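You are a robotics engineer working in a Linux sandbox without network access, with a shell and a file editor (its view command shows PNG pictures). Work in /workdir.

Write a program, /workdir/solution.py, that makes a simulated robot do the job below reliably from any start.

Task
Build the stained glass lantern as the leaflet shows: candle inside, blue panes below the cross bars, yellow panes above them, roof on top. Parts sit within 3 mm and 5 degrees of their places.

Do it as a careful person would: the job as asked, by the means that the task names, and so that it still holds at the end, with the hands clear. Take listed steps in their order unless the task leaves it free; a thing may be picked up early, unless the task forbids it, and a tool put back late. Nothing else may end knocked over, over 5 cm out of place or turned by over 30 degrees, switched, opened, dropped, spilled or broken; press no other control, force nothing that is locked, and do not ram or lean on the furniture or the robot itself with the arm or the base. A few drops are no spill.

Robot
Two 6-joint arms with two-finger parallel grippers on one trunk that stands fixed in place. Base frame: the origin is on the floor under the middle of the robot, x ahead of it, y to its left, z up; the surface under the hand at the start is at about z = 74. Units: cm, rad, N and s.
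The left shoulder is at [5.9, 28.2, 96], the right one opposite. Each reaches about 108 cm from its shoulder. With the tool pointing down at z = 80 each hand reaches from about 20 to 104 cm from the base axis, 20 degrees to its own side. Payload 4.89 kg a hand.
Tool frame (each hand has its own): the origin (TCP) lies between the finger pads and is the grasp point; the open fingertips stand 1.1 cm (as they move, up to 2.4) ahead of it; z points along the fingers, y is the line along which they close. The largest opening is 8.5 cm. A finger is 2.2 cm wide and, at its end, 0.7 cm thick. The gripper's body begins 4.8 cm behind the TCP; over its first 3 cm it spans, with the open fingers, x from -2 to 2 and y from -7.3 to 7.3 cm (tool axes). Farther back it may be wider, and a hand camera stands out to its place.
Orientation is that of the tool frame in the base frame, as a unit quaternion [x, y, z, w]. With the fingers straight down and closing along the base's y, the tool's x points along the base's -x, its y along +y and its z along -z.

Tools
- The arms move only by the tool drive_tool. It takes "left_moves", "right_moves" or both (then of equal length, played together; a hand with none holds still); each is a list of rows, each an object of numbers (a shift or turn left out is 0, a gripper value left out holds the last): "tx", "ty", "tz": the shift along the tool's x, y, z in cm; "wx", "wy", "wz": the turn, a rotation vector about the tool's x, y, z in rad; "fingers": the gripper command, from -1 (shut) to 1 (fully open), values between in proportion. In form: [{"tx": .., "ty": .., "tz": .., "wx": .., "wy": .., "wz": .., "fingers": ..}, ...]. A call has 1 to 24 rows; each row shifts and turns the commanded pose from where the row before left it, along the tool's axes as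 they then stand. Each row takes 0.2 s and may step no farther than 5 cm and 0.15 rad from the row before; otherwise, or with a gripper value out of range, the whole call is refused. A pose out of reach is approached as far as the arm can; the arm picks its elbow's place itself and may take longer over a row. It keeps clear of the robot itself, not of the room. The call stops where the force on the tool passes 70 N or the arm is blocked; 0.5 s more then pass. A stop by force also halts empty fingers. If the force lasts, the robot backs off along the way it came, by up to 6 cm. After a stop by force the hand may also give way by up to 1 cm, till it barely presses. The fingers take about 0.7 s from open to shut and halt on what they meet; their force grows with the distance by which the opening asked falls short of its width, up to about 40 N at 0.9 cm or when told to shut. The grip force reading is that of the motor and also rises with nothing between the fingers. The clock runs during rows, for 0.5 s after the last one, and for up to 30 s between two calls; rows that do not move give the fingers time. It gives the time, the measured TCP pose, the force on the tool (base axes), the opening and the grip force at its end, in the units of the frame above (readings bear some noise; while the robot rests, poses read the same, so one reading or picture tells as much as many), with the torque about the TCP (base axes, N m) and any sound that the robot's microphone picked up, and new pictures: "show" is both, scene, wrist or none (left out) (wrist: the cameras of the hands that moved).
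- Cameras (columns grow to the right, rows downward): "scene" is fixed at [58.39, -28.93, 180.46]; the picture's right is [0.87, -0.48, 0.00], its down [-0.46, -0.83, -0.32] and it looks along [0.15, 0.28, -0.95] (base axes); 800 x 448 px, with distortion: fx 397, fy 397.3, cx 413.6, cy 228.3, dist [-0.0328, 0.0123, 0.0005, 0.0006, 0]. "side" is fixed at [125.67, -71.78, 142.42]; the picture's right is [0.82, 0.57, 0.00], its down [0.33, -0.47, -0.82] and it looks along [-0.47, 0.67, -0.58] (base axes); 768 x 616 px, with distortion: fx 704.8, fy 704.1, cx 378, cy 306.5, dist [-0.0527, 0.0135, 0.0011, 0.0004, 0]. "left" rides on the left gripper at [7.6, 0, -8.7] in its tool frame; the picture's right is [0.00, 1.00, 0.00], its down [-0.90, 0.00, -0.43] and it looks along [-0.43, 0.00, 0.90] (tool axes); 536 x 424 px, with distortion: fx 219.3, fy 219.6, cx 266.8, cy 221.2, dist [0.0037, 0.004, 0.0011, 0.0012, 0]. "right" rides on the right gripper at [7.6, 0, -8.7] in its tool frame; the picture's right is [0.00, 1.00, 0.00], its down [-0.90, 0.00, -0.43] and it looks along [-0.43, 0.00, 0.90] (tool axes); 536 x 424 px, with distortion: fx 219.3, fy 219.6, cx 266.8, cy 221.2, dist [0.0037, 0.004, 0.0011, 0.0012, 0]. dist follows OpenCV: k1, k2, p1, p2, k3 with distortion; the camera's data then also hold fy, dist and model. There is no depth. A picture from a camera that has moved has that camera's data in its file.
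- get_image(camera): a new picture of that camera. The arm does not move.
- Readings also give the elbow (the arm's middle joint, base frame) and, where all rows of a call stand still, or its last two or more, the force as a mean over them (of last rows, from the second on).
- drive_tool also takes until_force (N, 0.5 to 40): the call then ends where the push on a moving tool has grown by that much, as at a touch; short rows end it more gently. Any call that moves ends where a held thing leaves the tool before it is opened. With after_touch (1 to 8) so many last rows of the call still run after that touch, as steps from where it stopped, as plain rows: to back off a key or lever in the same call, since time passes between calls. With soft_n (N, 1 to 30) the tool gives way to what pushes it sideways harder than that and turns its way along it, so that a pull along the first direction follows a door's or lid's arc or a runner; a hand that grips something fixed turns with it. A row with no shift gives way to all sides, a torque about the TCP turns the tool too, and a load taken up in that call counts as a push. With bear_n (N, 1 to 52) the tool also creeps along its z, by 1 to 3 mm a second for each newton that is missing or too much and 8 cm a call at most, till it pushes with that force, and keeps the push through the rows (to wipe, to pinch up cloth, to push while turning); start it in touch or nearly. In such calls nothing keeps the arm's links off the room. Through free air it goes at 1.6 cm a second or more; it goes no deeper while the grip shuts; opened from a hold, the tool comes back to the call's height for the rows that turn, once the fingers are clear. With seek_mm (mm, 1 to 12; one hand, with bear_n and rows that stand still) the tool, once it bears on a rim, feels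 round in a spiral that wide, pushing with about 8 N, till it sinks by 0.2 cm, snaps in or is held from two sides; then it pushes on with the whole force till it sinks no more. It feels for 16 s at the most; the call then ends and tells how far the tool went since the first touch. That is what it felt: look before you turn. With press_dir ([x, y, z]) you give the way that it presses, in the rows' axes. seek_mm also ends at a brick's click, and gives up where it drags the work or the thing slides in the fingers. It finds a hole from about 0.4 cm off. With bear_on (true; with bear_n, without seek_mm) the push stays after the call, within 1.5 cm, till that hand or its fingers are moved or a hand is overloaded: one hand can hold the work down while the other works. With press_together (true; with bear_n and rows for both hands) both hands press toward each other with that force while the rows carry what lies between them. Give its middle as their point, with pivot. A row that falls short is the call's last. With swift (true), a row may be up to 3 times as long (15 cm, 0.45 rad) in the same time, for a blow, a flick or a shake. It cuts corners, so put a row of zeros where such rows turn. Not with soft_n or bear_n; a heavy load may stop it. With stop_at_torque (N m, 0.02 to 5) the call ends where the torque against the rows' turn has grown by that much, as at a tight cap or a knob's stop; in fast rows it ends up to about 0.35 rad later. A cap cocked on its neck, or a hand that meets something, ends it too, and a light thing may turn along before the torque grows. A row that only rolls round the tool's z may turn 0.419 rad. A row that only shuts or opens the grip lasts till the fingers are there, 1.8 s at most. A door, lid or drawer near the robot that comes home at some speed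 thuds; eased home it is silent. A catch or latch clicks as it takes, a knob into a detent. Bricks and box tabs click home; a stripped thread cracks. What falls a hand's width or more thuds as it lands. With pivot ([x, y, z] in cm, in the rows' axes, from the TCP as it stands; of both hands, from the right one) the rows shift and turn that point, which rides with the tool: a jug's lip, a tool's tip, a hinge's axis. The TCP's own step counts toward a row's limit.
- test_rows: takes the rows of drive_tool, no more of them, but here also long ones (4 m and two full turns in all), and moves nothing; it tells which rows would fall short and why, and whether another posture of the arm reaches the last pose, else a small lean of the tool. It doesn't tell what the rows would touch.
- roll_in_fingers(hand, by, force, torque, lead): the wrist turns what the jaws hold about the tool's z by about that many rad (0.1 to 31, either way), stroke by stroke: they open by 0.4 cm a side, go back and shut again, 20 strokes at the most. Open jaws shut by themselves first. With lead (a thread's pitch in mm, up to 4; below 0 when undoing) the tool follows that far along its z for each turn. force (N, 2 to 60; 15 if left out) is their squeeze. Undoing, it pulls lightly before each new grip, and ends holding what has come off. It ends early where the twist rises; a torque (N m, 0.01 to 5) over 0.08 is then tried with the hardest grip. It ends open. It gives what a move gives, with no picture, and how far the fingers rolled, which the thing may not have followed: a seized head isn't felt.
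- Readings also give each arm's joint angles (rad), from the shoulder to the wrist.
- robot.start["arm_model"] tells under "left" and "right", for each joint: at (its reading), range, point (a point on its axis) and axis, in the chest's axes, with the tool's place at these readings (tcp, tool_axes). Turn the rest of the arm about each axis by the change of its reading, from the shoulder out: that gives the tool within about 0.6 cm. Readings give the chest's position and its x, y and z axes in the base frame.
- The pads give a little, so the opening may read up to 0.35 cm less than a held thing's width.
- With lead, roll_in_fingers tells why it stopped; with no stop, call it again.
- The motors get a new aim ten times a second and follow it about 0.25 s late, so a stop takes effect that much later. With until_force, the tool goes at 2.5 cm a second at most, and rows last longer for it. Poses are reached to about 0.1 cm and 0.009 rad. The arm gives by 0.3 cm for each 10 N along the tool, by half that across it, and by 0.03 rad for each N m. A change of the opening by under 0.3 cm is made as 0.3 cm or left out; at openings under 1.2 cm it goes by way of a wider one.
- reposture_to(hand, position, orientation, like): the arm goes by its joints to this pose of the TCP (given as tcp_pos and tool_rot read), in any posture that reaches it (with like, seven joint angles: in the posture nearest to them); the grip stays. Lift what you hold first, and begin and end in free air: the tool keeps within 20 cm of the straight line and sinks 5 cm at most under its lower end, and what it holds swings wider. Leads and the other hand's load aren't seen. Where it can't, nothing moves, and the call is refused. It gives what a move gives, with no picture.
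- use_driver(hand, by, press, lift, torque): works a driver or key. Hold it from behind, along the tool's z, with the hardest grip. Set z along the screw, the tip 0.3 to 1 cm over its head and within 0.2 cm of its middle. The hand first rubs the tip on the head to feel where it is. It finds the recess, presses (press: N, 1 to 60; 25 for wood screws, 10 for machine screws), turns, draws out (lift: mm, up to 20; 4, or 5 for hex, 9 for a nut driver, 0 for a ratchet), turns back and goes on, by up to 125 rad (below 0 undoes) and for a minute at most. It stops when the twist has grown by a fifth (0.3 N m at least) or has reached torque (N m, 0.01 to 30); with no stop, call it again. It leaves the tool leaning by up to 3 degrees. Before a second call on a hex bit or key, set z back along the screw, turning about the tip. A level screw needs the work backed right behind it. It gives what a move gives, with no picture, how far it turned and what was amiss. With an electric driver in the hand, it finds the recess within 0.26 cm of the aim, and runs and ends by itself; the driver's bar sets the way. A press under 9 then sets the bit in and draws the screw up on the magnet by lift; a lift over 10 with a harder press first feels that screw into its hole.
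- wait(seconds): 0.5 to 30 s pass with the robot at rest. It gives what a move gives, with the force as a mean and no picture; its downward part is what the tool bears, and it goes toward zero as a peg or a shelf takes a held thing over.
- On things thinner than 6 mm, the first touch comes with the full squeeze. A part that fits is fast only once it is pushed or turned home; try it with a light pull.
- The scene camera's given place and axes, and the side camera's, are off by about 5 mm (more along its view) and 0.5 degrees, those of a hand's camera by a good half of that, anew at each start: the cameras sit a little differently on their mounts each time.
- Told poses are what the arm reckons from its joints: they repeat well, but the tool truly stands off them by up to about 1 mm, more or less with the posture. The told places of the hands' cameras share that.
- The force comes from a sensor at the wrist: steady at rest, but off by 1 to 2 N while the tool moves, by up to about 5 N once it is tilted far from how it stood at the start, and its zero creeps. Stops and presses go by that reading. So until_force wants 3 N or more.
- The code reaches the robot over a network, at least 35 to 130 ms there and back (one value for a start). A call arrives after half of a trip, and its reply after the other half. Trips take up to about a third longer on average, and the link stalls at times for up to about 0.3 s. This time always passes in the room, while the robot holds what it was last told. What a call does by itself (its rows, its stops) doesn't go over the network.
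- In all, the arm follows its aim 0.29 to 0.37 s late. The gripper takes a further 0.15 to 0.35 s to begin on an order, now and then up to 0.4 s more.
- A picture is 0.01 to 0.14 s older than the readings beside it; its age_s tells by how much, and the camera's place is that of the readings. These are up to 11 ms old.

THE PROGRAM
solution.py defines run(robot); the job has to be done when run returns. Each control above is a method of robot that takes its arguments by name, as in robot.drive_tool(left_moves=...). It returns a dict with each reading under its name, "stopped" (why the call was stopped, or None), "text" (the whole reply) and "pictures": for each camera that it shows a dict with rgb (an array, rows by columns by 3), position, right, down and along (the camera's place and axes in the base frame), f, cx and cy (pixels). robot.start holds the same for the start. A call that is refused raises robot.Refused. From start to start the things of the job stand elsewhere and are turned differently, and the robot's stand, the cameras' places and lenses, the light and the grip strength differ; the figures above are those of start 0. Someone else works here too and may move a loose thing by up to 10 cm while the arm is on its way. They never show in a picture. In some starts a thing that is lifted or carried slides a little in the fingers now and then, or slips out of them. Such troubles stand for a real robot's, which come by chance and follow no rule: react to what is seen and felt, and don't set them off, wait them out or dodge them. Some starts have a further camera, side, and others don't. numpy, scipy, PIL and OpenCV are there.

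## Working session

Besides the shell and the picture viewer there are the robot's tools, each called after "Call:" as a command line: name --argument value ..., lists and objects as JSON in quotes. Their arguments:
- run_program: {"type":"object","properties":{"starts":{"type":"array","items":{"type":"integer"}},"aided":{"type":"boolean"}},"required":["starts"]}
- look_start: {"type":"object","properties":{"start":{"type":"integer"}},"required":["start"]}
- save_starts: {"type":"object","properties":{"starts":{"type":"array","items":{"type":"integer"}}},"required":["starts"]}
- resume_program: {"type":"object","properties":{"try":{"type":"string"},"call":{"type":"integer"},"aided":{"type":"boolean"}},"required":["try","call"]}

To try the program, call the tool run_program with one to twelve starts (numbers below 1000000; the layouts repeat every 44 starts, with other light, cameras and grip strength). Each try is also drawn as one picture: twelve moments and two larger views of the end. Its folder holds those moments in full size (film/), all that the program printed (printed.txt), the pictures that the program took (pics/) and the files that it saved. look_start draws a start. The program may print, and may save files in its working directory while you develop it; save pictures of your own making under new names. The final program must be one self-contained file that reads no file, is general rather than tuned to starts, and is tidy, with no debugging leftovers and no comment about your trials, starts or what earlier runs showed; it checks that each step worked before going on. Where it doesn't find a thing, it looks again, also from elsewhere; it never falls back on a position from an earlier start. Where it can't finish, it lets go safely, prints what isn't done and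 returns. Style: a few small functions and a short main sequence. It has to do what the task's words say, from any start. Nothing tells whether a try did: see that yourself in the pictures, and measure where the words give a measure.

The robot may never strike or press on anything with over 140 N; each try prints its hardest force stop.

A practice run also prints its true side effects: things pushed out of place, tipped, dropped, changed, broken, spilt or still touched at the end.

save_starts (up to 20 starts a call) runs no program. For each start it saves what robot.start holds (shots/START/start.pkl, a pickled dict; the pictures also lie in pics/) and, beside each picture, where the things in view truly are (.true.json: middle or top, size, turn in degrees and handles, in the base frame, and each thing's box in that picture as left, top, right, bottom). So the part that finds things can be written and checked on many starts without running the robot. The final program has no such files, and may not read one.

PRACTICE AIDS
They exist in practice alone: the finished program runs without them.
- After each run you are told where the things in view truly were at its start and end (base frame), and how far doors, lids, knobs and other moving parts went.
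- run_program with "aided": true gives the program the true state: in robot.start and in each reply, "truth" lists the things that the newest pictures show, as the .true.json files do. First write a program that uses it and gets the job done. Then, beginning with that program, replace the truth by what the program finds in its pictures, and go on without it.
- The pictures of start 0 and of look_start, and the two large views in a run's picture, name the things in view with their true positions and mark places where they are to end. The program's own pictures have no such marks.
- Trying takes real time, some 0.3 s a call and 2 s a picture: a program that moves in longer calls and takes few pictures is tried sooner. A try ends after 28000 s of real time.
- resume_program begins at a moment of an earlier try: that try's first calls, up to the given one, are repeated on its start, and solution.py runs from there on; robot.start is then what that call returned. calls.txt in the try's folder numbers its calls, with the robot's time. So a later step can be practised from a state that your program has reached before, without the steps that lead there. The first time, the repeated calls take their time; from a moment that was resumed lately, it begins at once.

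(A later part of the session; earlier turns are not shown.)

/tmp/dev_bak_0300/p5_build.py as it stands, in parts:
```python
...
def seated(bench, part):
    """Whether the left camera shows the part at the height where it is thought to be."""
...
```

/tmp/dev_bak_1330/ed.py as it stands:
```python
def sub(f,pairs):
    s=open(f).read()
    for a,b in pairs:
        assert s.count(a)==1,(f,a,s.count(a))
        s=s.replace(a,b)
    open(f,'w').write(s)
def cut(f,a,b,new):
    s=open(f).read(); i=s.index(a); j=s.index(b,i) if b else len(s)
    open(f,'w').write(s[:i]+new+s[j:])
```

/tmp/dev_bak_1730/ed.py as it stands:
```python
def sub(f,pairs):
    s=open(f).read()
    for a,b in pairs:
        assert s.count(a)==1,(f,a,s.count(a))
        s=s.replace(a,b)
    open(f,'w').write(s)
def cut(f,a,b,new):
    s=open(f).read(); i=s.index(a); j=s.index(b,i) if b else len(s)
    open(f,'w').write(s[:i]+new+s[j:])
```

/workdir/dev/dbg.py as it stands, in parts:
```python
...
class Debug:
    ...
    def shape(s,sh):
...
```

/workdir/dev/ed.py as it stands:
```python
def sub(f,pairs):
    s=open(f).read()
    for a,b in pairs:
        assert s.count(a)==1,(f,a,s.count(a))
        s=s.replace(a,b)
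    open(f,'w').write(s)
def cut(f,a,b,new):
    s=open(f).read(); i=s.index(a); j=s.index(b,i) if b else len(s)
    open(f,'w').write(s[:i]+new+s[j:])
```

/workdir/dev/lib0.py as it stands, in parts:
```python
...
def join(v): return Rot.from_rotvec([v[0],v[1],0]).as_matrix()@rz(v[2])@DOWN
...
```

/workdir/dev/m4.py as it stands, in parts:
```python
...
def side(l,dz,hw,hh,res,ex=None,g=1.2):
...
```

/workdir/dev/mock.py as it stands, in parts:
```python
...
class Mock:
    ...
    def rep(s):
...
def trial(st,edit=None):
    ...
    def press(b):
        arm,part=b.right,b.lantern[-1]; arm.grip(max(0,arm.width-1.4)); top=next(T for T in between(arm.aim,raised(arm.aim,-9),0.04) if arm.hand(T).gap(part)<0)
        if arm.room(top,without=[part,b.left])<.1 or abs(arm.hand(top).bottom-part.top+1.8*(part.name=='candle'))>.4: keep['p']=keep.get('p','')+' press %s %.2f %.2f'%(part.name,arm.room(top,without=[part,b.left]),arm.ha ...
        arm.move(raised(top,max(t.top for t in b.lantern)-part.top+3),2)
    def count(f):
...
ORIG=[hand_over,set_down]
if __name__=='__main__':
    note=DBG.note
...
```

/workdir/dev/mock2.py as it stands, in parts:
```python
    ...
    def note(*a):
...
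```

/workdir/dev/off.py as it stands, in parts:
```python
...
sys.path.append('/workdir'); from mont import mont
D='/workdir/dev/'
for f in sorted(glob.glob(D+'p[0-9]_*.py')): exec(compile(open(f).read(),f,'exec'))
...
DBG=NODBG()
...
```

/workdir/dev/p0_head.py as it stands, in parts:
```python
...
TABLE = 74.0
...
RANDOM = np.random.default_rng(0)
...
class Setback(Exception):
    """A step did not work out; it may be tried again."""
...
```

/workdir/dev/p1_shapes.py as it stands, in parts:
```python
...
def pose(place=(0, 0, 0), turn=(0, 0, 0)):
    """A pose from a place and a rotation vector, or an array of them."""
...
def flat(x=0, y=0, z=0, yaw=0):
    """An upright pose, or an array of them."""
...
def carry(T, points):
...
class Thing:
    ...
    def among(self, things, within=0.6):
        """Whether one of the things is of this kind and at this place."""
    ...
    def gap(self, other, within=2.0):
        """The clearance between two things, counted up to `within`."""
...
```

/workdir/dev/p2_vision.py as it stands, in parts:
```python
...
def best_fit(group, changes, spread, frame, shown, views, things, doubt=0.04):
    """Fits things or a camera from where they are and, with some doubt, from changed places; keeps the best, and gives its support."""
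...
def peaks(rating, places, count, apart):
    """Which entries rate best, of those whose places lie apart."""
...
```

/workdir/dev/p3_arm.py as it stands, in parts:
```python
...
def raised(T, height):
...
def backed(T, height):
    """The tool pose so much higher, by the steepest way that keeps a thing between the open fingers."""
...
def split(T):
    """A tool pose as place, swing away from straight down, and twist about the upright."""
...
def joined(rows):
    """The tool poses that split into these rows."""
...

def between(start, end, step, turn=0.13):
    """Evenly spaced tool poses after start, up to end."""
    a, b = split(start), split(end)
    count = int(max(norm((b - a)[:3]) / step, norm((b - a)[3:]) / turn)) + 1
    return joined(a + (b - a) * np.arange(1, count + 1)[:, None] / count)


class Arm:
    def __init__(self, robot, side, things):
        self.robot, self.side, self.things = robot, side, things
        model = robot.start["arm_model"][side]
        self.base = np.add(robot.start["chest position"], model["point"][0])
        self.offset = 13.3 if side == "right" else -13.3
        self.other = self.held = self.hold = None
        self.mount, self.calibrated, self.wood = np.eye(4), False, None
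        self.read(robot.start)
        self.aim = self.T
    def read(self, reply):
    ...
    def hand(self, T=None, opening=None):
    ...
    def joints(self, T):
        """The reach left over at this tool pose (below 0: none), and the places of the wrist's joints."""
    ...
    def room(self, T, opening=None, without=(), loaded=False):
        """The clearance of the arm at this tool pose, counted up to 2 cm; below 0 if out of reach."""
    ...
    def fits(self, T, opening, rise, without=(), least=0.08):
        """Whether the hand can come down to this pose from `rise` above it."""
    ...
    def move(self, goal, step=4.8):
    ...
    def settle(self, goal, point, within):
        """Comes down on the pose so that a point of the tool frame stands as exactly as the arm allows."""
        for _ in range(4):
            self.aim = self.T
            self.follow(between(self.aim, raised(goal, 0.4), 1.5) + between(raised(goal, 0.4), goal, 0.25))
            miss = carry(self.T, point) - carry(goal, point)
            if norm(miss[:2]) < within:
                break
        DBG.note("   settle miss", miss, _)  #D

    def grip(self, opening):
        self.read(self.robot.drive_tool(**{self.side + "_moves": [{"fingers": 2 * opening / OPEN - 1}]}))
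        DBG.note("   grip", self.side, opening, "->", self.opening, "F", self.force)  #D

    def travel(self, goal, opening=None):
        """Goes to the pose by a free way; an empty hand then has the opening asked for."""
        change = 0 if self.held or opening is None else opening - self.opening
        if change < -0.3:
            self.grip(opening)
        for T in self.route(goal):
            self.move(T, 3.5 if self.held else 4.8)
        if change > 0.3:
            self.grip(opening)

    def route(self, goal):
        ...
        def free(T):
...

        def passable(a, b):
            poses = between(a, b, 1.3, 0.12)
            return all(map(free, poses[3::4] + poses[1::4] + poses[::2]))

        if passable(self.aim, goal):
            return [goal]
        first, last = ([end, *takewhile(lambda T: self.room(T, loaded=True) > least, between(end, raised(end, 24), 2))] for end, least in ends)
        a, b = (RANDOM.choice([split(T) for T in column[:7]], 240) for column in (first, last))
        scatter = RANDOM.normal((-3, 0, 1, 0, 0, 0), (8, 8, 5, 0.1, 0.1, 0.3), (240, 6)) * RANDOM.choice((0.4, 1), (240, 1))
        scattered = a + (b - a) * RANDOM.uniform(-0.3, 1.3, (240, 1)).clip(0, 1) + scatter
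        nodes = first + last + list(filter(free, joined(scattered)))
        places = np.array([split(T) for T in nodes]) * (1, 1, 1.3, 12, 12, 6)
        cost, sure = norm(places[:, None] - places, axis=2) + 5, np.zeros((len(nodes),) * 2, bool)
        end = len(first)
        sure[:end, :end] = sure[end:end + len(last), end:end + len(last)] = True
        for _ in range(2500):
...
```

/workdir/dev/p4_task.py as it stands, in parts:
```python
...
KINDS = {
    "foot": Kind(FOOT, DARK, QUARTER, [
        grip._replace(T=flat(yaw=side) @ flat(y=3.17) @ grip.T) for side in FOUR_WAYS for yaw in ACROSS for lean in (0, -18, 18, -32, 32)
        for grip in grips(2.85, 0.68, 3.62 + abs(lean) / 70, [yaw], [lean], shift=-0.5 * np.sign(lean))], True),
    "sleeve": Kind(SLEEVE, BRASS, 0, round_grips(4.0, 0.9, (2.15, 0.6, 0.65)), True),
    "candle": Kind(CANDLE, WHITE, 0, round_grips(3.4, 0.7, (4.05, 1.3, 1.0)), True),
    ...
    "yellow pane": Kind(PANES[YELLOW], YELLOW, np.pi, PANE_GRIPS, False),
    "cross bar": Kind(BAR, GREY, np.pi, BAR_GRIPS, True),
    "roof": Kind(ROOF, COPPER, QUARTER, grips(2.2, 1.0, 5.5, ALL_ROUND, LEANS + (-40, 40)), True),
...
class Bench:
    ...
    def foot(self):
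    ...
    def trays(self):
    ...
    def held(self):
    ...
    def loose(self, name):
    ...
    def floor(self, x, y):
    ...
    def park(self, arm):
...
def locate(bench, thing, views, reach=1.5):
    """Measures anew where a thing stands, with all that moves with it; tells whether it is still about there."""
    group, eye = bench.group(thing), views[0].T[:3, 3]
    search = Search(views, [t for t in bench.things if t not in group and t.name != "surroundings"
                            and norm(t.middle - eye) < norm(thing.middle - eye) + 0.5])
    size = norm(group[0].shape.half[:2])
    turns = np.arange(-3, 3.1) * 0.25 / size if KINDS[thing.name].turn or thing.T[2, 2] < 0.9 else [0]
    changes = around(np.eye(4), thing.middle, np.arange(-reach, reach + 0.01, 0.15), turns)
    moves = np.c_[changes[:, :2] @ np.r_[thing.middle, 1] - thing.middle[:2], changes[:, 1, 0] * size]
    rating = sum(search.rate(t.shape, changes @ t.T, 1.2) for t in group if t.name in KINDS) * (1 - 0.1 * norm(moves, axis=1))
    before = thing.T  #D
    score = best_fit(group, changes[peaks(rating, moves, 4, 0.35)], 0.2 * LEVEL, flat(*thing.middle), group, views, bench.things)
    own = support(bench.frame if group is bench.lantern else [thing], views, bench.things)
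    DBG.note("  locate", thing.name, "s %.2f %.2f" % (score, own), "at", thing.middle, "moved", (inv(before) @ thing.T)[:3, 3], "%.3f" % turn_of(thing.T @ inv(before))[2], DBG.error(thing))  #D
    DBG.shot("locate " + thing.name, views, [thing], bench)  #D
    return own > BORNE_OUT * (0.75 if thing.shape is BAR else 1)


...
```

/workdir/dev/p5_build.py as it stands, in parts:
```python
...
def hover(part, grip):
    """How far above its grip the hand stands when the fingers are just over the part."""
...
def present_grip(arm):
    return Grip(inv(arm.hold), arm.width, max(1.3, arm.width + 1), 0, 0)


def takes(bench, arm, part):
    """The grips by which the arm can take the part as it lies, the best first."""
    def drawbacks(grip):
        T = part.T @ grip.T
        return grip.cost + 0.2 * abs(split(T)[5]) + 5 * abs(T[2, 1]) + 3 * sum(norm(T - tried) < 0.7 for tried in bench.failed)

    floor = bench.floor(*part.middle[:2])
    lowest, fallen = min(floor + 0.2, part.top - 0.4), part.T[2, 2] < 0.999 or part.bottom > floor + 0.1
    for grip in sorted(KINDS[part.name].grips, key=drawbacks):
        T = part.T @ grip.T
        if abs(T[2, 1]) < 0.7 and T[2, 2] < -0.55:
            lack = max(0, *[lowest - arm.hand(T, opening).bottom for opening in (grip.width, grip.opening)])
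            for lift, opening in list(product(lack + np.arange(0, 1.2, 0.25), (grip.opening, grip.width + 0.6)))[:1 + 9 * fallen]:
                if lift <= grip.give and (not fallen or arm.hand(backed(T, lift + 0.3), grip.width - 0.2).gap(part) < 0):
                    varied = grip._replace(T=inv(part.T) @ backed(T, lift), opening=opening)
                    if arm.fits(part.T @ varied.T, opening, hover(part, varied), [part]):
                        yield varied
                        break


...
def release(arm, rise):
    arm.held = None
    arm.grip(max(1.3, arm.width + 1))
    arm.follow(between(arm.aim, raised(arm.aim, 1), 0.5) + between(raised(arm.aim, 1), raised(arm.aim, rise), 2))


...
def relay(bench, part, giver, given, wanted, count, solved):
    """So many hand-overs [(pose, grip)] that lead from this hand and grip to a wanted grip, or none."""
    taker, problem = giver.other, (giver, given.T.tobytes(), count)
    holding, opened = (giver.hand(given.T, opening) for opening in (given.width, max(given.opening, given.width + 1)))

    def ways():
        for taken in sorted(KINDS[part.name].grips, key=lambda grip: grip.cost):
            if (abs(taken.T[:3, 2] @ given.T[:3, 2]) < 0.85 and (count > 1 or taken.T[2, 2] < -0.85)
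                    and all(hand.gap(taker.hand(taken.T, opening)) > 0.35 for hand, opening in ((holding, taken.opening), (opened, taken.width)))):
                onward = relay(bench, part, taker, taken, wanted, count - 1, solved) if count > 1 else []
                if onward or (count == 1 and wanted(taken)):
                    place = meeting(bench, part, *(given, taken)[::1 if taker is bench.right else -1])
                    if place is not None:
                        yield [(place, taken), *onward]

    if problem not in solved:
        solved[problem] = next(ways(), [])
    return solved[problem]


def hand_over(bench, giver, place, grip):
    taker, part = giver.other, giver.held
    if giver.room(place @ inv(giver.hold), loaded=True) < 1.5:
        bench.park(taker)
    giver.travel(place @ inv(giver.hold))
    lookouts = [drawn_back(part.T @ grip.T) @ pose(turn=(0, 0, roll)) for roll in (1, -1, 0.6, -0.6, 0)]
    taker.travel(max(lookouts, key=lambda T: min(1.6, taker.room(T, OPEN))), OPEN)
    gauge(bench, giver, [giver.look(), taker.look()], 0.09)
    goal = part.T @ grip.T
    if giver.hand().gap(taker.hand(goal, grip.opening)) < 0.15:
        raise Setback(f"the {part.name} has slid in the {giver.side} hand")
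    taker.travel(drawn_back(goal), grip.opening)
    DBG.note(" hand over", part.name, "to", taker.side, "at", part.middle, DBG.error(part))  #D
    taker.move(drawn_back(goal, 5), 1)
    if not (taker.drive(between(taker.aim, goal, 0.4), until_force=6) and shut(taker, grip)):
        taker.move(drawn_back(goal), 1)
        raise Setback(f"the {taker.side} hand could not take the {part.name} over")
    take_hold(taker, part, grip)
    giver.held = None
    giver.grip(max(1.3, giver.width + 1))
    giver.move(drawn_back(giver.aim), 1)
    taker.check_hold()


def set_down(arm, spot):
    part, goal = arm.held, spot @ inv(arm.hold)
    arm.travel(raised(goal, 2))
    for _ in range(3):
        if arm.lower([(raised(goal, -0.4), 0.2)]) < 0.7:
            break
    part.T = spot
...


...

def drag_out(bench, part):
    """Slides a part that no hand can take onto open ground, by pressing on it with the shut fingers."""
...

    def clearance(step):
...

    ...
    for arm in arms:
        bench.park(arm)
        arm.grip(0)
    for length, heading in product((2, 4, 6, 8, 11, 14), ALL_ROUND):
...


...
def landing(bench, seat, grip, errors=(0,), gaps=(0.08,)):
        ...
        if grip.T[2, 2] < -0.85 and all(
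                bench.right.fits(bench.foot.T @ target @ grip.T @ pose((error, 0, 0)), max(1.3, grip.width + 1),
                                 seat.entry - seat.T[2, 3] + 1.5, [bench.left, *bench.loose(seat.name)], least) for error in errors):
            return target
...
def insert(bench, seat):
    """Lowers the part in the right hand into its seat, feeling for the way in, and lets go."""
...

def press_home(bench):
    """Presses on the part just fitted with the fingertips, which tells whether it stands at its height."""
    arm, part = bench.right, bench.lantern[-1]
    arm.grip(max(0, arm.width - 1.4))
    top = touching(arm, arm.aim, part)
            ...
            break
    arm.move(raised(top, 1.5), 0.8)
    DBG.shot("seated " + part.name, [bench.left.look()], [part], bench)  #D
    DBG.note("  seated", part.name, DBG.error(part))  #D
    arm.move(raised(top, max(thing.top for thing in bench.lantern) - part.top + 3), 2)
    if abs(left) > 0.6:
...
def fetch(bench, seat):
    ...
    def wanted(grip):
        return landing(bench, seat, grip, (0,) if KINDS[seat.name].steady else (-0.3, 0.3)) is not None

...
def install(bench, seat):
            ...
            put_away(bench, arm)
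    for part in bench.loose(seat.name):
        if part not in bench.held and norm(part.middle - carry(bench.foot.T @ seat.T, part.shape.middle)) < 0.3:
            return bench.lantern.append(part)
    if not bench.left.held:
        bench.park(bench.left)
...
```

```bash
cd /workdir; grep -h "   grip " runs/018_*/out.txt runs/017_*/out.txt | awk '{d=$8-$6; if ($6>0 && (d>0.15||d<-0.15)) print}' | head; cd dev; python - <<'E'
from ed import *
sub('p3_arm.py',[
('''    def travel(self, goal, opening=None):''','''    def narrow(self, opening):
        """Shuts the empty fingers this far; opens them again if they meet something."""
        before = self.opening
        self.grip(opening)
        if self.opening > opening + 0.3:
            self.grip(before)
            raise Setback(f"something is between the {self.side} fingers")

    def travel(self, goal, opening=None):'''),
("""        if change < -0.3:
            self.grip(opening)""","""        if change < -0.3:
            self.narrow(opening)"""),
('''def between(start, end, step''','''def loosened(width):
    """The opening that lets go of a thing so wide."""
    return max(1.3, width + 1)


def between(start, end, step'''),
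])
sub('p5_build.py',[
("arm.width, max(1.3, arm.width + 1), 0, 0)","arm.width, loosened(arm.width), 0, 0)"),
("    arm.grip(max(1.3, arm.width + 1))","    arm.grip(loosened(arm.width))"),
("giver.grip(max(1.3, giver.width + 1))","giver.grip(loosened(giver.width))"),
("max(given.opening, given.width + 1)","max(given.opening, loosened(given.width))"),
("""        bench.park(arm)
        arm.grip(0)""","""        bench.park(arm)
        arm.narrow(0)"""),
("""                bench.right.fits(bench.foot.T @ target @ grip.T @ pose((error, 0, 0)), max(1.3, grip.width + 1),
                                 seat.entry - seat.T[2, 3] + 1.5, [bench.left, *bench.loose(seat.name)], least) for error in errors):""",
"""                bench.right.fits(bench.foot.T @ target @ grip.T @ pose((error, 0, 0)), opening, seat.entry - seat.T[2, 3] + 1.5,
                                 [bench.left, *bench.loose(seat.name)], least)
                for error, opening in product(errors, (grip.width, loosened(grip.width)))):"""),
("    arm.grip(max(0, arm.width - 1.4))","    arm.narrow(max(0, arm.width - 1.4))"),
("    arm.move(raised(top, 1.5), 0.8)","    arm.move(raised(arm.aim, 1.5), 0.8)"),
("    arm.move(raised(top, max(thing.top for thing in bench.lantern) - part.top + 3), 2)","    arm.move(raised(arm.aim, max(thing.top for thing in bench.lantern) - part.top + 1.5), 2)"),
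("(0,) if KINDS[seat.name].steady else (-0.3, 0.3))","(-0.3, 0.3) if KINDS[seat.name].turn else (0,))"),
("""    for part in bench.loose(seat.name):
        if part not in bench.held and norm(part.middle - carry(bench.foot.T @ seat.T, part.shape.middle)) < 0.3:
            return bench.lantern.append(part)
""","""    seated = Thing(seat.name, KINDS[seat.name].shape, bench.foot.T @ seat.T)
    bench.lantern += [part for part in bench.loose(seat.name) if part not in bench.held and part.among([seated], 0.3)]
    if seated.among(bench.lantern):
        return
"""),
])
E
cat > mock4.py <<'E'
"""kinematic mock with a collision monitor and random displacements: seeds"""
from mock import *
import mock
HITS={}
_drive=Mock.drive_tool
def who():
    f=sys._getframe(2); names=[]
    while f:
        if f.f_code.co_filename.endswith(('p4_task.py','p5_build.py')) or f.f_code.co_name in('rise','travel','press'): names.append(f.f_code.co_name)
        f=f.f_back
    return '<'.join(names[:3])
def drive(s,**a):
    b=getattr(Mock,'b',None); side=next(k for k in s.T if k+'_moves' in a); rows=a[side+'_moves']; T=s.T[side]; w0=s.w[side]
    s.n+=1
    for row in rows:
        v=[row.get(q,0) for q in('tx','ty','tz','wx','wy','wz')]
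        assert norm(v[:3])<=5 and norm(v[3:])<=.15,v
        old=s.T[side]; s.T[side]=old@pose(v[:3],v[3:]); s.t+=.2
        if 'fingers' in row:
            s.w[side]=(row['fingers']+1)*4.25; s.t+=.7
            if sys._getframe(2).f_code.co_name=='shut' and s.w[side]<.01: s.w[side]=sys._getframe(2).f_locals['grip'].width
        if not b: continue
        arm=getattr(b,side); ctx=None; stop=False
        n=int(norm(v[:3])/1.5)+1
        for T,w in [(old@pose(np.array(v[:3])*(i+1)/n,np.array(v[3:])*(i+1)/n),s.w[side]) for i in range(n)]+[(old,(w0+s.w[side])/2)]*('fingers' in row):
            movers=[arm.hand(T,w)]+([Thing('load '+arm.held.name,arm.held.shape,T@arm.hold)] if arm.held else [])
            for m in movers:
                for t in b.things+[arm.other.hand()]:
                    if t is arm.held or t.name in('site',) or (t.name=='hand' and t in b.things): continue
                    g=m.gap(t,0.3)
                    if g<-.06:
                        ctx=ctx or who(); key=(ctx,side[0],m.name,t.name); HITS[key]=min(HITS.get(key,0),g)
                if m.bottom<TABLE-.05: HITS[(who(),side[0],m.name,'table')]=m.bottom-TABLE
            if arm.joints(T)[0]<-.3: HITS[(who(),side[0],'reach','')]=arm.joints(T)[0]
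    s.t+=.6
    return s.rep()
Mock.drive_tool=drive
def lower(s,legs,force=4):
    goal=legs[-1][0]; f=sys._getframe(1).f_code.co_name; left={'insert':.9,'set_down':.4,'drag_out':.6,'press_home':.9}.get(f,0)
    s.drive(between(s.aim,raised(goal,left),.5)); return left
Arm.lower=lower
def shake(seed):
    def edit(b):
        Mock.b=b; rnd=np.random.default_rng(seed)
        if seed<40: return
        for _ in range(rnd.integers(1,3)):
            c=[t for t in b.things if t.name in('sleeve','candle','cross bar','roof','foot')]; t=c[rnd.integers(len(c))]; T0=t.T
            for _ in range(200):
                d=rnd.uniform(0,10); a=rnd.uniform(0,6.3); T=flat(d*np.cos(a),d*np.sin(a))@T0@flat(yaw=rnd.normal(0,.5)); x,y,_=carry(T,t.shape.points).T
                fl=b.floor(x,y); t.T=raised(T,fl.max()-T[2,3])
                if np.ptp(fl)==0 and x.min()>min(r.T[0,3] for r in b.trays)-12 and x.max()<b.trays[1].T[0,3]+18 and all(o is t or t.gap(o)>(-.02 if o.name=='tray' else .5) for o in b.things) and (t.name!='foot' or fl.max()==TABLE): break
            else: t.T=T0
    return edit
if __name__=='__main__':
    DBG.note=lambda *a: sys.stdout.write(' '.join(map(str,a))+'\n') if os.environ.get('V') and not a[0].startswith('  ') else None
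    for seed in eval(sys.argv[1]):
        HITS.clear(); Mock.b=None; sys.stdout.write('%d: '%seed); trial(seed%40,shake(seed))
        for k,g in HITS.items(): print('    ',*k,'%.2f'%g,flush=True)
E
sed -i 's/arm.grip(max(0,arm.width-1.4))/arm.narrow(max(0,arm.width-1.4))/; s/        arm.move(raised(top,max(t.top for t in b.lantern)-part.top+3),2)/        arm.move(raised(top,.1),.5); arm.move(raised(top,max(t.top for t in b.lantern)-part.top+3),2)/' mock.py
(timeout 500 python mock4.py "[31]" > /tmp/m1.txt 2>&1 & timeout 500 python mock4.py "[0]" > /tmp/m2.txt 2>&1; wait); cat /tmp/m1.txt /tmp/m2.txt
```

```text
31: 31 ok 20 sim 982 calls 514 cpu 83 10 2 
     grasp<fetch_foot<run r hand foot -0.35
     shut<grasp<fetch_foot r hand foot -0.48
     fetch_foot<run r hand foot -0.48
     release<fetch_foot<run r hand foot -0.43
     insert<install<run r load sleeve foot -0.55
     insert<install<run r load candle sleeve -0.31
     insert<install<run r load candle foot -0.20
     rise<pick<fetch r load post holder -0.79
     insert<install<run r load post foot -0.89
     rise<pick<pass_on l load blue pane holder -0.40
     insert<install<run r load blue pane post -0.35
     rise<pick<pass_on r load blue pane holder -0.40
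     insert<install<run r load cross bar post -0.35
     rise<pick<fetch r load yellow pane holder -0.40
     insert<install<run r load yellow pane post -0.35
     rise<pick<pass_on l load yellow pane holder -0.40
     insert<install<run r load roof post -0.53
     insert<install<run r load roof yellow pane -0.20
0: 0 ok 20 sim 863 calls 445 cpu 68 6 1 
     grasp<fetch_foot<run r hand foot -0.35
     shut<grasp<fetch_foot r hand foot -0.48
     fetch_foot<run r hand foot -0.48
     release<fetch_foot<run r hand foot -0.43
     insert<install<run r load sleeve foot -0.55
     insert<install<run r load candle sleeve -0.31
     insert<install<run r load candle foot -0.20
     rise<pick<fetch r load post holder -0.79
     insert<install<run r load post foot -0.89
     rise<pick<pass_on l load blue pane holder -0.40
     insert<install<run r load blue pane post -0.35
     rise<pick<pass_on r load blue pane holder -0.40
     insert<install<run r load cross bar post -0.35
     rise<pick<fetch r load yellow pane holder -0.40
     insert<install<run r load yellow pane post -0.35
     insert<install<run r load roof post -0.53
     insert<install<run r load roof yellow pane -0.20
```

```bash
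cd /workdir/dev; python - <<'E'
from ed import *
sub('mock4.py',[("        for k,g in HITS.items(): print(","""        def usual(k):
            c,_,m,t=k
            return ('fetch_foot' in c and (m,t)==('hand','foot') and 'travel' not in c) or (c.startswith('rise<pick') and t=='holder' and m.split()[-1] in('post','pane')) or (c.startswith('insert') and (m[5:],t) in [('sleeve','foot'),('candle','sleeve'),('candle','foot'),('post','foot'),('blue pane','post'),('cross bar','post'),('yellow pane','post'),('roof','post'),('roof','yellow pane')])
        for k,g in HITS.items():
          if not usual(k): print(""")])
E
rm -rf /tmp/mk; mkdir /tmp/mk; cp *.py /tmp/mk/; sed -i "s#D='/workdir/dev/'#D='/tmp/mk/'#" /tmp/mk/off.py; cd /tmp/mk
export OMP_NUM_THREADS=1 OPENBLAS_NUM_THREADS=1
nohup python mock4.py "range(40,120,2)" > /tmp/m1.txt 2>&1 &
nohup python mock4.py "range(41,120,2)" > /tmp/m2.txt 2>&1 &
sleep 570; cat /tmp/m1.txt /tmp/m2.txt
```

```text
40: 0 ok 20 sim 838 calls 429 cpu 64 5 1 
42: 2 ok 20 sim 836 calls 429 cpu 56 5 1 
44: 4 ok 20 sim 801 calls 418 cpu 56 3 3 
46: 6 ok 20 sim 820 calls 420 cpu 57 5 1 
48: 8 ok 20 sim 867 calls 450 cpu 64 6 2 
50: 10 ok 20 sim 908 calls 472 cpu 69 8 1 
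52: 12 ok 20 sim 913 calls 477 cpu 76 7 2 
54: 14 ok 20 sim 803 calls 424 cpu 63 5 0 
41: 1 ok 20 sim 881 calls 456 cpu 77 6 2 
43: 3 ok 20 sim 811 calls 423 cpu 71 5 1 
45: 5 ok 20 sim 855 calls 435 cpu 76 6 0 
47: 7 ok 20 sim 910 calls 482 cpu 75 9 1 
49: 9 ok 20 sim 834 calls 433 cpu 65 5 1 
51: 11 ok 20 sim 876 calls 451 cpu 65 6 1 
53: 13 ok 20 sim 831 calls 432 cpu 66 5 1 
```

```bash
cd /workdir; for d in runs/01[2-8]_*; do grep -B3 "slipped out\|is not where" $d/out.txt 2>/dev/null | grep -v "^--" | awk -v d=$d '/DROP/{drop=1} /drive/{z=$0} /SETBACK/{ if(!drop) {sub(/.*miss/,"miss",z); print d, $1,$2, substr($0,index($0,"SETBACK")+8), "|", substr(z,1,100)}; drop=0}' ; done | grep -v "018_start75" | cut -c1-200
```

```text
runs/012_start15 497 965s the cross bar is not where it was | 
runs/012_start17 110 203s the post slipped out of the right hand | miss [-1.41 -2.93 -0.78] F [ 0.2 -0.1  0.4] w 0.0 STOP stopped in row 5 (right hand): the held thing
runs/012_start17 216 402s the post is not where it was | miss [-1.41 -2.93 -0.78] F [ 0.2 -0.1  0.4] w 0.0 STOP stopped in row 5 (right hand): the held thing
runs/012_start26 58 112s the sleeve slipped out of the right hand | miss [-0.188  0.079  0.   ] F [ 0.1 -0.3 -0.3] w 0.0 STOP stopped in row 5 (right hand): the held th
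runs/012_start26 90 172s the sleeve is not where it was | miss [-0.188  0.079  0.   ] F [ 0.1 -0.3 -0.3] w 0.0 STOP stopped in row 5 (right hand): the held th
runs/012_start26 122 236s the sleeve is not where it was | miss [-0.188  0.079  0.   ] F [ 0.1 -0.3 -0.3] w 0.0 STOP stopped in row 5 (right hand): the held th
runs/012_start26 154 296s the sleeve is not where it was | miss [-0.188  0.079  0.   ] F [ 0.1 -0.3 -0.3] w 0.0 STOP stopped in row 5 (right hand): the held th
runs/012_start26 186 361s the sleeve is not where it was | miss [-0.188  0.079  0.   ] F [ 0.1 -0.3 -0.3] w 0.0 STOP stopped in row 5 (right hand): the held th
runs/012_start26 218 422s the sleeve is not where it was | miss [-0.188  0.079  0.   ] F [ 0.1 -0.3 -0.3] w 0.0 STOP stopped in row 5 (right hand): the held th
runs/012_start26 250 481s the sleeve is not where it was | miss [-0.188  0.079  0.   ] F [ 0.1 -0.3 -0.3] w 0.0 STOP stopped in row 5 (right hand): the held th
runs/013_start12 36 87s the foot is not where it was | 
runs/013_start5 172 384s the cross bar is not where it was | 
runs/013_start9 430 986s the cross bar is not where it was | 
runs/014_start46 48 112s the foot is not where it was | 
runs/014_start46 269 541s the blue pane slipped out of the left hand | miss [ 2.98  4.04 -5.81] F [-0.3  0.2 -0.1] w 0.0 STOP stopped in row 10 (left hand): the held thing
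runs/014_start46 350 717s the blue pane slipped out of the right hand | miss [-0.002  0.051  0.09 ] F [ 0.3  0.1 -1. ] w 0.0 STOP stopped in row 5 (right hand): the held th
runs/014_start46 424 872s the blue pane is not where it was | miss [-0.137 -0.15   0.024] F [-1.8  0.2  1.3] w 1.76 
runs/014_start46 472 981s the blue pane is not where it was | miss [-0.137 -0.15   0.024] F [-1.8  0.2  1.3] w 1.76 
runs/014_start46 519 1081s the blue pane is not where it was | miss [-0.137 -0.15   0.024] F [-1.8  0.2  1.3] w 1.76 
runs/014_start46 566 1179s the blue pane is not where it was | miss [-0.108 -0.187  0.024] F [-2.5 -0.3  1.2] w 1.83 
runs/014_start46 613 1282s the blue pane is not where it was | miss [-0.175 -0.157  0.014] F [-2.4 -0.1  1.1] w 1.81 
runs/014_start46 669 1407s the blue pane is not where it was | miss [-0.159 -0.147 -0.006] F [-2.  -0.2  0.8] w 1.81 
runs/014_start46 726 1538s the blue pane is not where it was | miss [-0.131 -0.158  0.014] F [-2.3 -0.2  1. ] w 1.81 
runs/014_start46 773 1640s the blue pane is not where it was | miss [-0.131 -0.158  0.014] F [-2.3 -0.2  1. ] w 1.81 
runs/014_start50 411 882s the cross bar is not where it was | 
runs/014_start60 329 696s the cross bar is not where it was | 
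runs/016_start66 491 1027s the post is not where it was @ install install fetch pass_on pick pick grasp miss | 
runs/016_start69 655 1298s the cross bar is not where it was @ install install fetch pick pick grasp miss | 
runs/016_start69 700 1388s the cross bar is not where it was @ install install fetch pick pick grasp miss | 
runs/016_start71 439 848s the blue pane is not where it was @ install install fetch pass_on pick pick grasp miss | 
runs/016_start71 761 1477s the yellow pane is not where it was @ install install fetch pick pick grasp miss | 
runs/016_start71 908 1779s the yellow pane is not where it was @ install install fetch pick pick grasp miss | 
runs/016_start73 345 657s the blue pane slipped out of the right hand @ install install fetch pass_on pick pick rise follow check_hold | miss [-0.01  0.08 -2.12] F [-0.6 -0.2  0.1] w 0.0 STOP stopped 
runs/017_start76 924 1851s the foot is not where it was @ install install insert measure check_lantern miss | 
runs/017_start77 946 1951s the yellow pane is not where it was @ install install fetch pass_on pick pick grasp miss | 
runs/017_start77 1000 2062s the yellow pane is not where it was @ install install fetch pass_on pick pick grasp miss | 
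runs/017_start82 52 108s the sleeve is not where it was @ install install fetch pick pick grasp miss | 
runs/017_start82 674 1478s the cross bar is not where it was @ install install fetch pick pick grasp miss | 
runs/018_start103 649 1326s the yellow pane slipped out of the right hand | miss [ 0.002 -0.    -0.71 ] F [-0.3 -0.3 -0.1] w 0.0 STOP stopped in row 8 (right hand): the held th
runs/018_start79 532 1094s the yellow pane slipped out of the right hand | miss [ 0.03  0.04 -1.73] F [-0.1  0.2  0. ] w 0.0 STOP stopped in row 6 (right hand): the held thing
runs/018_start79 604 1251s the yellow pane slipped out of the right hand | miss [ 0.01 -0.01 -2.02] F [-0.4 -0.1  0.1] w 0.0 STOP stopped in row 6 (right hand): the held thing
runs/018_start88 178 340s the post slipped out of the right hand | miss [-0.006  0.073  0.02 ] F [0.9 0.4 0.8] w 0.0 STOP stopped in row 8 (right hand): the held thing
runs/018_start91 481 972s the yellow pane slipped out of the right hand | miss [-0.02 -0.05 -1.29] F [ 0.5 -0.3 -0.8] w 0.0 STOP stopped in row 7 (right hand): the held thing
runs/018_start91 556 1124s the yellow pane slipped out of the right hand | miss [ 0.02  0.02 -2.27] F [-0.4 -1.  -1.4] w 0.0 STOP stopped in row 6 (right hand): the held thing
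```

```bash
cd /workdir/dev; cat build.py; python - <<'E'
import glob,re,ast,collections
src=''.join(open(f).read() for f in sorted(glob.glob('p[0-9]_*.py')))
src=''.join(l for l in src.splitlines(True) if not l.rstrip().endswith('#D'))
t=ast.parse(src)
names=collections.Counter([n.id for n in ast.walk(t) if isinstance(n,ast.Name) and isinstance(n.ctx,ast.Load)]+[n.attr for n in ast.walk(t) if isinstance(n,ast.Attribute) and isinstance(n.ctx,ast.Load)])
defs=[n.name for n in ast.walk(t) if isinstance(n,(ast.FunctionDef,ast.ClassDef))]+[n.id for n in ast.walk(t) if isinstance(n,ast.Name) and isinstance(n.ctx,ast.Store)]+[n.attr for n in ast.walk(t) if isinstance(n,ast.Attribute) and isinstance(n.ctx,ast.Store)]+[a.asname or a.name for n in ast.walk(t) if isinstance(n,(ast.Import,ast.ImportFrom)) for a in n.names]
print('unused',sorted({d for d in defs if not names[d]}))
for f in ast.walk(t):
    if isinstance(f,ast.FunctionDef):
        loads={n.id for n in ast.walk(f) if isinstance(n,ast.Name) and isinstance(n.ctx,ast.Load)}
        st={n.id for n in ast.walk(f) if isinstance(n,ast.Name) and isinstance(n.ctx,ast.Store)}|{a.arg for a in f.args.args}
        if st-loads-{'_','self'}: print(f.name,st-loads)
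print(len(src.splitlines()),'lines; longest',max(map(len,src.splitlines())),'; >140:',sum(len(l)>140 for l in src.splitlines()))
print(sorted(((f.end_lineno-f.lineno+1,f.name) for f in ast.walk(t) if isinstance(f,ast.FunctionDef)),reverse=True)[:10])
E
sleep 420; cat /tmp/m1.txt /tmp/m2.txt | grep -v "ok 20"; cat /tmp/m1.txt /tmp/m2.txt | grep -c "ok 20"
```

```text
import glob,sys,re
src=''.join(open(f).read() for f in sorted(glob.glob('/workdir/dev/p[0-9]_*.py')))
mode=sys.argv[1] if len(sys.argv)>1 else 'dbg'
if mode=='final':
    src=''.join(l for l in src.splitlines(True) if not l.rstrip().endswith('#D')).rstrip()+'\n'
else:
    src+='\n'+open('/workdir/dev/dbg.py').read()
    if mode!='dbg': src+='\n'+open('/workdir/dev/'+mode).read()
    src+='''
_run=run
def run(robot):
    try: _run(DBG.wrap(robot))
    except Exception: DBG.note(traceback.format_exc()); print(traceback.format_exc()[-90:])
    DBG.note('END')
'''
open('/workdir/solution.py','w').write(src); compile(src,'s','exec'); print(len(src.splitlines()),'lines')
unused ['_', '__init__', 'run']
locate {'score'}
1701 lines; longest 149 ; >140: 7
[(38, 'insert'), (37, 'route'), (36, '__init__'), (27, 'survey'), (27, 'examine'), (26, 'fit'), (25, 'fetch_foot'), (24, 'drag_out'), (23, 'rate'), (23, 'find_trays')]
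71: 31 SETBACK the right hand finds no free way @install fetch pass_on g hand_over travel route 10 sim 529 calls 275 cpu 46 8 1 
32
```

```bash
cd /workdir/dev; cat > /tmp/q.py <<'E'
import sys; sys.path.insert(0,'/workdir/dev')
from mock4 import *
DBG.note=lambda *a: sys.stdout.write(' '.join(map(str,a))+'\n') if not a[0].startswith('  ') else None
_route=Arm.route
def route(s,goal):
    try: return _route(s,goal)
    except Setback:
        w=lambda *a: sys.stdout.write(' '.join(map(str,a))+'\n')
        w('FAIL',s.side,'from',split(s.aim),'to',split(goal),'rooms',s.room(s.aim,loaded=True),s.room(goal,loaded=True),'spare',s.joints(s.aim)[0],s.joints(goal)[0],'held',s.held and s.held.name,'op',s.opening,'other',split(s.other.T),'foot',Mock.b.foot.middle)
        for e in (s.aim,goal): w([round(s.room(raised(e,h),loaded=True),1) for h in range(0,24,2)])
        for i in range(4):
            try: w('retry',len(_route(s,goal)))
            except Setback: w('retry fails')
        raise
Arm.route=route
trial(31,shake(71))
E
OMP_NUM_THREADS=1 python /tmp/q.py 2>&1 | tail -16
```

```text
install blue pane [91.1 26.5 77.3] by left 3
 hand over blue pane to right at [78.141 18.765 82.024] None
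 hand over blue pane to left at [73.132 11.775 88.295] None
 hand over blue pane to right at [78.141 16.869 81.762] None
install cross bar [75.178  8.175 75.1  ] to [3.8 0.  8.6]
install cross bar [80.5  8.  75.1] to [ 0.  -3.8  8.6]
install cross bar [85.248  7.93  75.1  ] to [0.  3.8 8.6]
 restage cross bar [90.9  7.9 75.1] by left to [80.5  6.  74.6] [0.]
install cross bar [80.5  6.  75.1] to [-3.8  0.   8.6]
install yellow pane [75.342 17.574 77.3  ] to [3.8 0.  9.6]
install yellow pane [80.541 17.483 77.3  ] to [ 0.  -3.8  9.6]
install yellow pane [75.502 26.772 77.3  ] to [0.  3.8 9.6]
install yellow pane [80.702 26.682 77.3  ] by left 1
 hand over yellow pane to right at [72.692 10.57  82.279] None
install roof [ 85.9 -22.7  77.9] to [ 0.   0.  14.8]
31 ok 20 sim 965 calls 503 cpu 84 10 1 
```

```bash
cd /workdir/dev; python - <<'E'
from ed import *
cut('p3_arm.py',"        a, b = (RANDOM.choice([split(T) for T in column[:7]]",None,
'''        for _ in range(4):
            a, b = (RANDOM.choice([split(T) for T in column[:7]], 240) for column in (first, last))
            scatter = RANDOM.normal((-3, 0, 1, 0, 0, 0), (8, 8, 5, 0.1, 0.1, 0.3), (240, 6)) * RANDOM.choice((0.4, 1), (240, 1))
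            scattered = a + (b - a) * RANDOM.uniform(-0.3, 1.3, (240, 1)).clip(0, 1) + scatter
            way = shortest_way(first, last, filter(free, joined(scattered)), passable)
            DBG.note("   route", self.side, _, len(way))  #D
            if way:
                return way
        raise Setback(f"the {self.side} hand finds no free way")
''')
sub('p3_arm.py',[('''class Arm:
''','''def shortest_way(first, last, others, passable):
    """The poses that lead from first[0] to last[0] by passable legs, or none; legs within first and within last are free."""
    nodes, end = [*first, *last, *others], len(first)
    places = np.array([split(T) for T in nodes]) * (1, 1, 1.3, 12, 12, 6)
    cost, sure = norm(places[:, None] - places, axis=2) + 5, np.zeros((len(nodes),) * 2, bool)
    sure[:end, :end] = sure[end:end + len(last), end:end + len(last)] = True
    for _ in range(2500):
        following, way = dijkstra(cost, indices=end, return_predecessors=True)[1], [0]
        while following[way[-1]] >= 0:
            way.append(following[way[-1]])
        for i, j in zip(way, way[1:]):
            if not sure[i, j] and not passable(nodes[i], nodes[j]):
                cost[i, j] = cost[j, i] = 0
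                break
            sure[i, j] = sure[j, i] = True
        else:
            return [nodes[i] for i in way[1:]]
    return []


class Arm:
''')])
sub('p4_task.py',[("    score = best_fit(group, changes[peaks(rating, moves, 4, 0.35)]","    best_fit(group, changes[peaks(rating, moves, 4, 0.35)]"),
('"s %.2f %.2f" % (score, own)','"s %.2f" % own')])
E
sleep 500; cat /tmp/m1.txt /tmp/m2.txt | grep -v "ok 20"; cat /tmp/m1.txt /tmp/m2.txt | grep -c "ok 20"
```

```text
     shut<grasp<pick r hand tray -0.12
     shut<grasp<pick r hand tray -0.15
71: 31 SETBACK the right hand finds no free way @install fetch pass_on g hand_over travel route 10 sim 529 calls 275 cpu 46 8 1 
     shut<grasp<pick r hand tray -0.15
49
```

```bash
cd /workdir/dev; python - <<'E'
from ed import *
sub('p5_build.py',[("""                    varied = grip._replace(T=inv(part.T) @ backed(T, lift), opening=opening)
                    if arm.fits(part.T @ varied.T, opening, hover(part, varied), [part]):
""","""                    at = backed(T, lift)
                    varied = grip._replace(T=inv(part.T) @ at, opening=opening)
                    if arm.fits(at, opening, hover(part, varied), [part]) and arm.room(at, grip.width, [part]) > -0.1:
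""")])
E
pkill -f mock4.py; sleep 1; cat /tmp/m1.txt /tmp/m2.txt | grep -B1 -v "ok 20"; cat /tmp/m1.txt /tmp/m2.txt | grep -c "ok 20"
sed -i "s/    DBG.note=lambda \*a: sys.stdout.write(' '.join(map(str,a))+'\\\\n') if os.environ.get('V') and not a\[0\].startswith('  ') else None/    DBG.note=lambda *a: sys.stdout.write(' '.join(map(str,a))+' | ') if (os.environ.get('V') and not a[0].startswith('  ')) or (a[0]=='   route' and not a[-1]) else None/" mock4.py; grep -n "DBG.note=" mock4.py
```

```text
74: 34 ok 20 sim 832 calls 430 cpu 68 5 1 
     shut<grasp<pick r hand tray -0.12
--
86: 6 ok 20 sim 848 calls 434 cpu 60 5 2 
     shut<grasp<pick r hand tray -0.15
--
90: 10 ok 20 sim 915 calls 475 cpu 71 8 1 
92: 12 SETBACK the right hand finds no free way @install insert travel route 5 sim 162 calls 91 cpu 21 0 1 
--
69: 29 ok 20 sim 883 calls 453 cpu 74 7 1 
71: 31 SETBACK the right hand finds no free way @install fetch pass_on g hand_over travel route 10 sim 529 calls 275 cpu 46 8 1 
73: 33 ok 20 sim 869 calls 452 cpu 65 6 2 
     shut<grasp<pick r hand tray -0.15
--
89: 9 ok 20 sim 853 calls 445 cpu 64 5 2 
     shut<grasp<pick r hand tray -0.11
50
55:    DBG.note=lambda *a: sys.stdout.write(' '.join(map(str,a))+' | ') if (os.environ.get('V') and not a[0].startswith('  ')) or (a[0]=='   route' and not a[-1]) else None
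```

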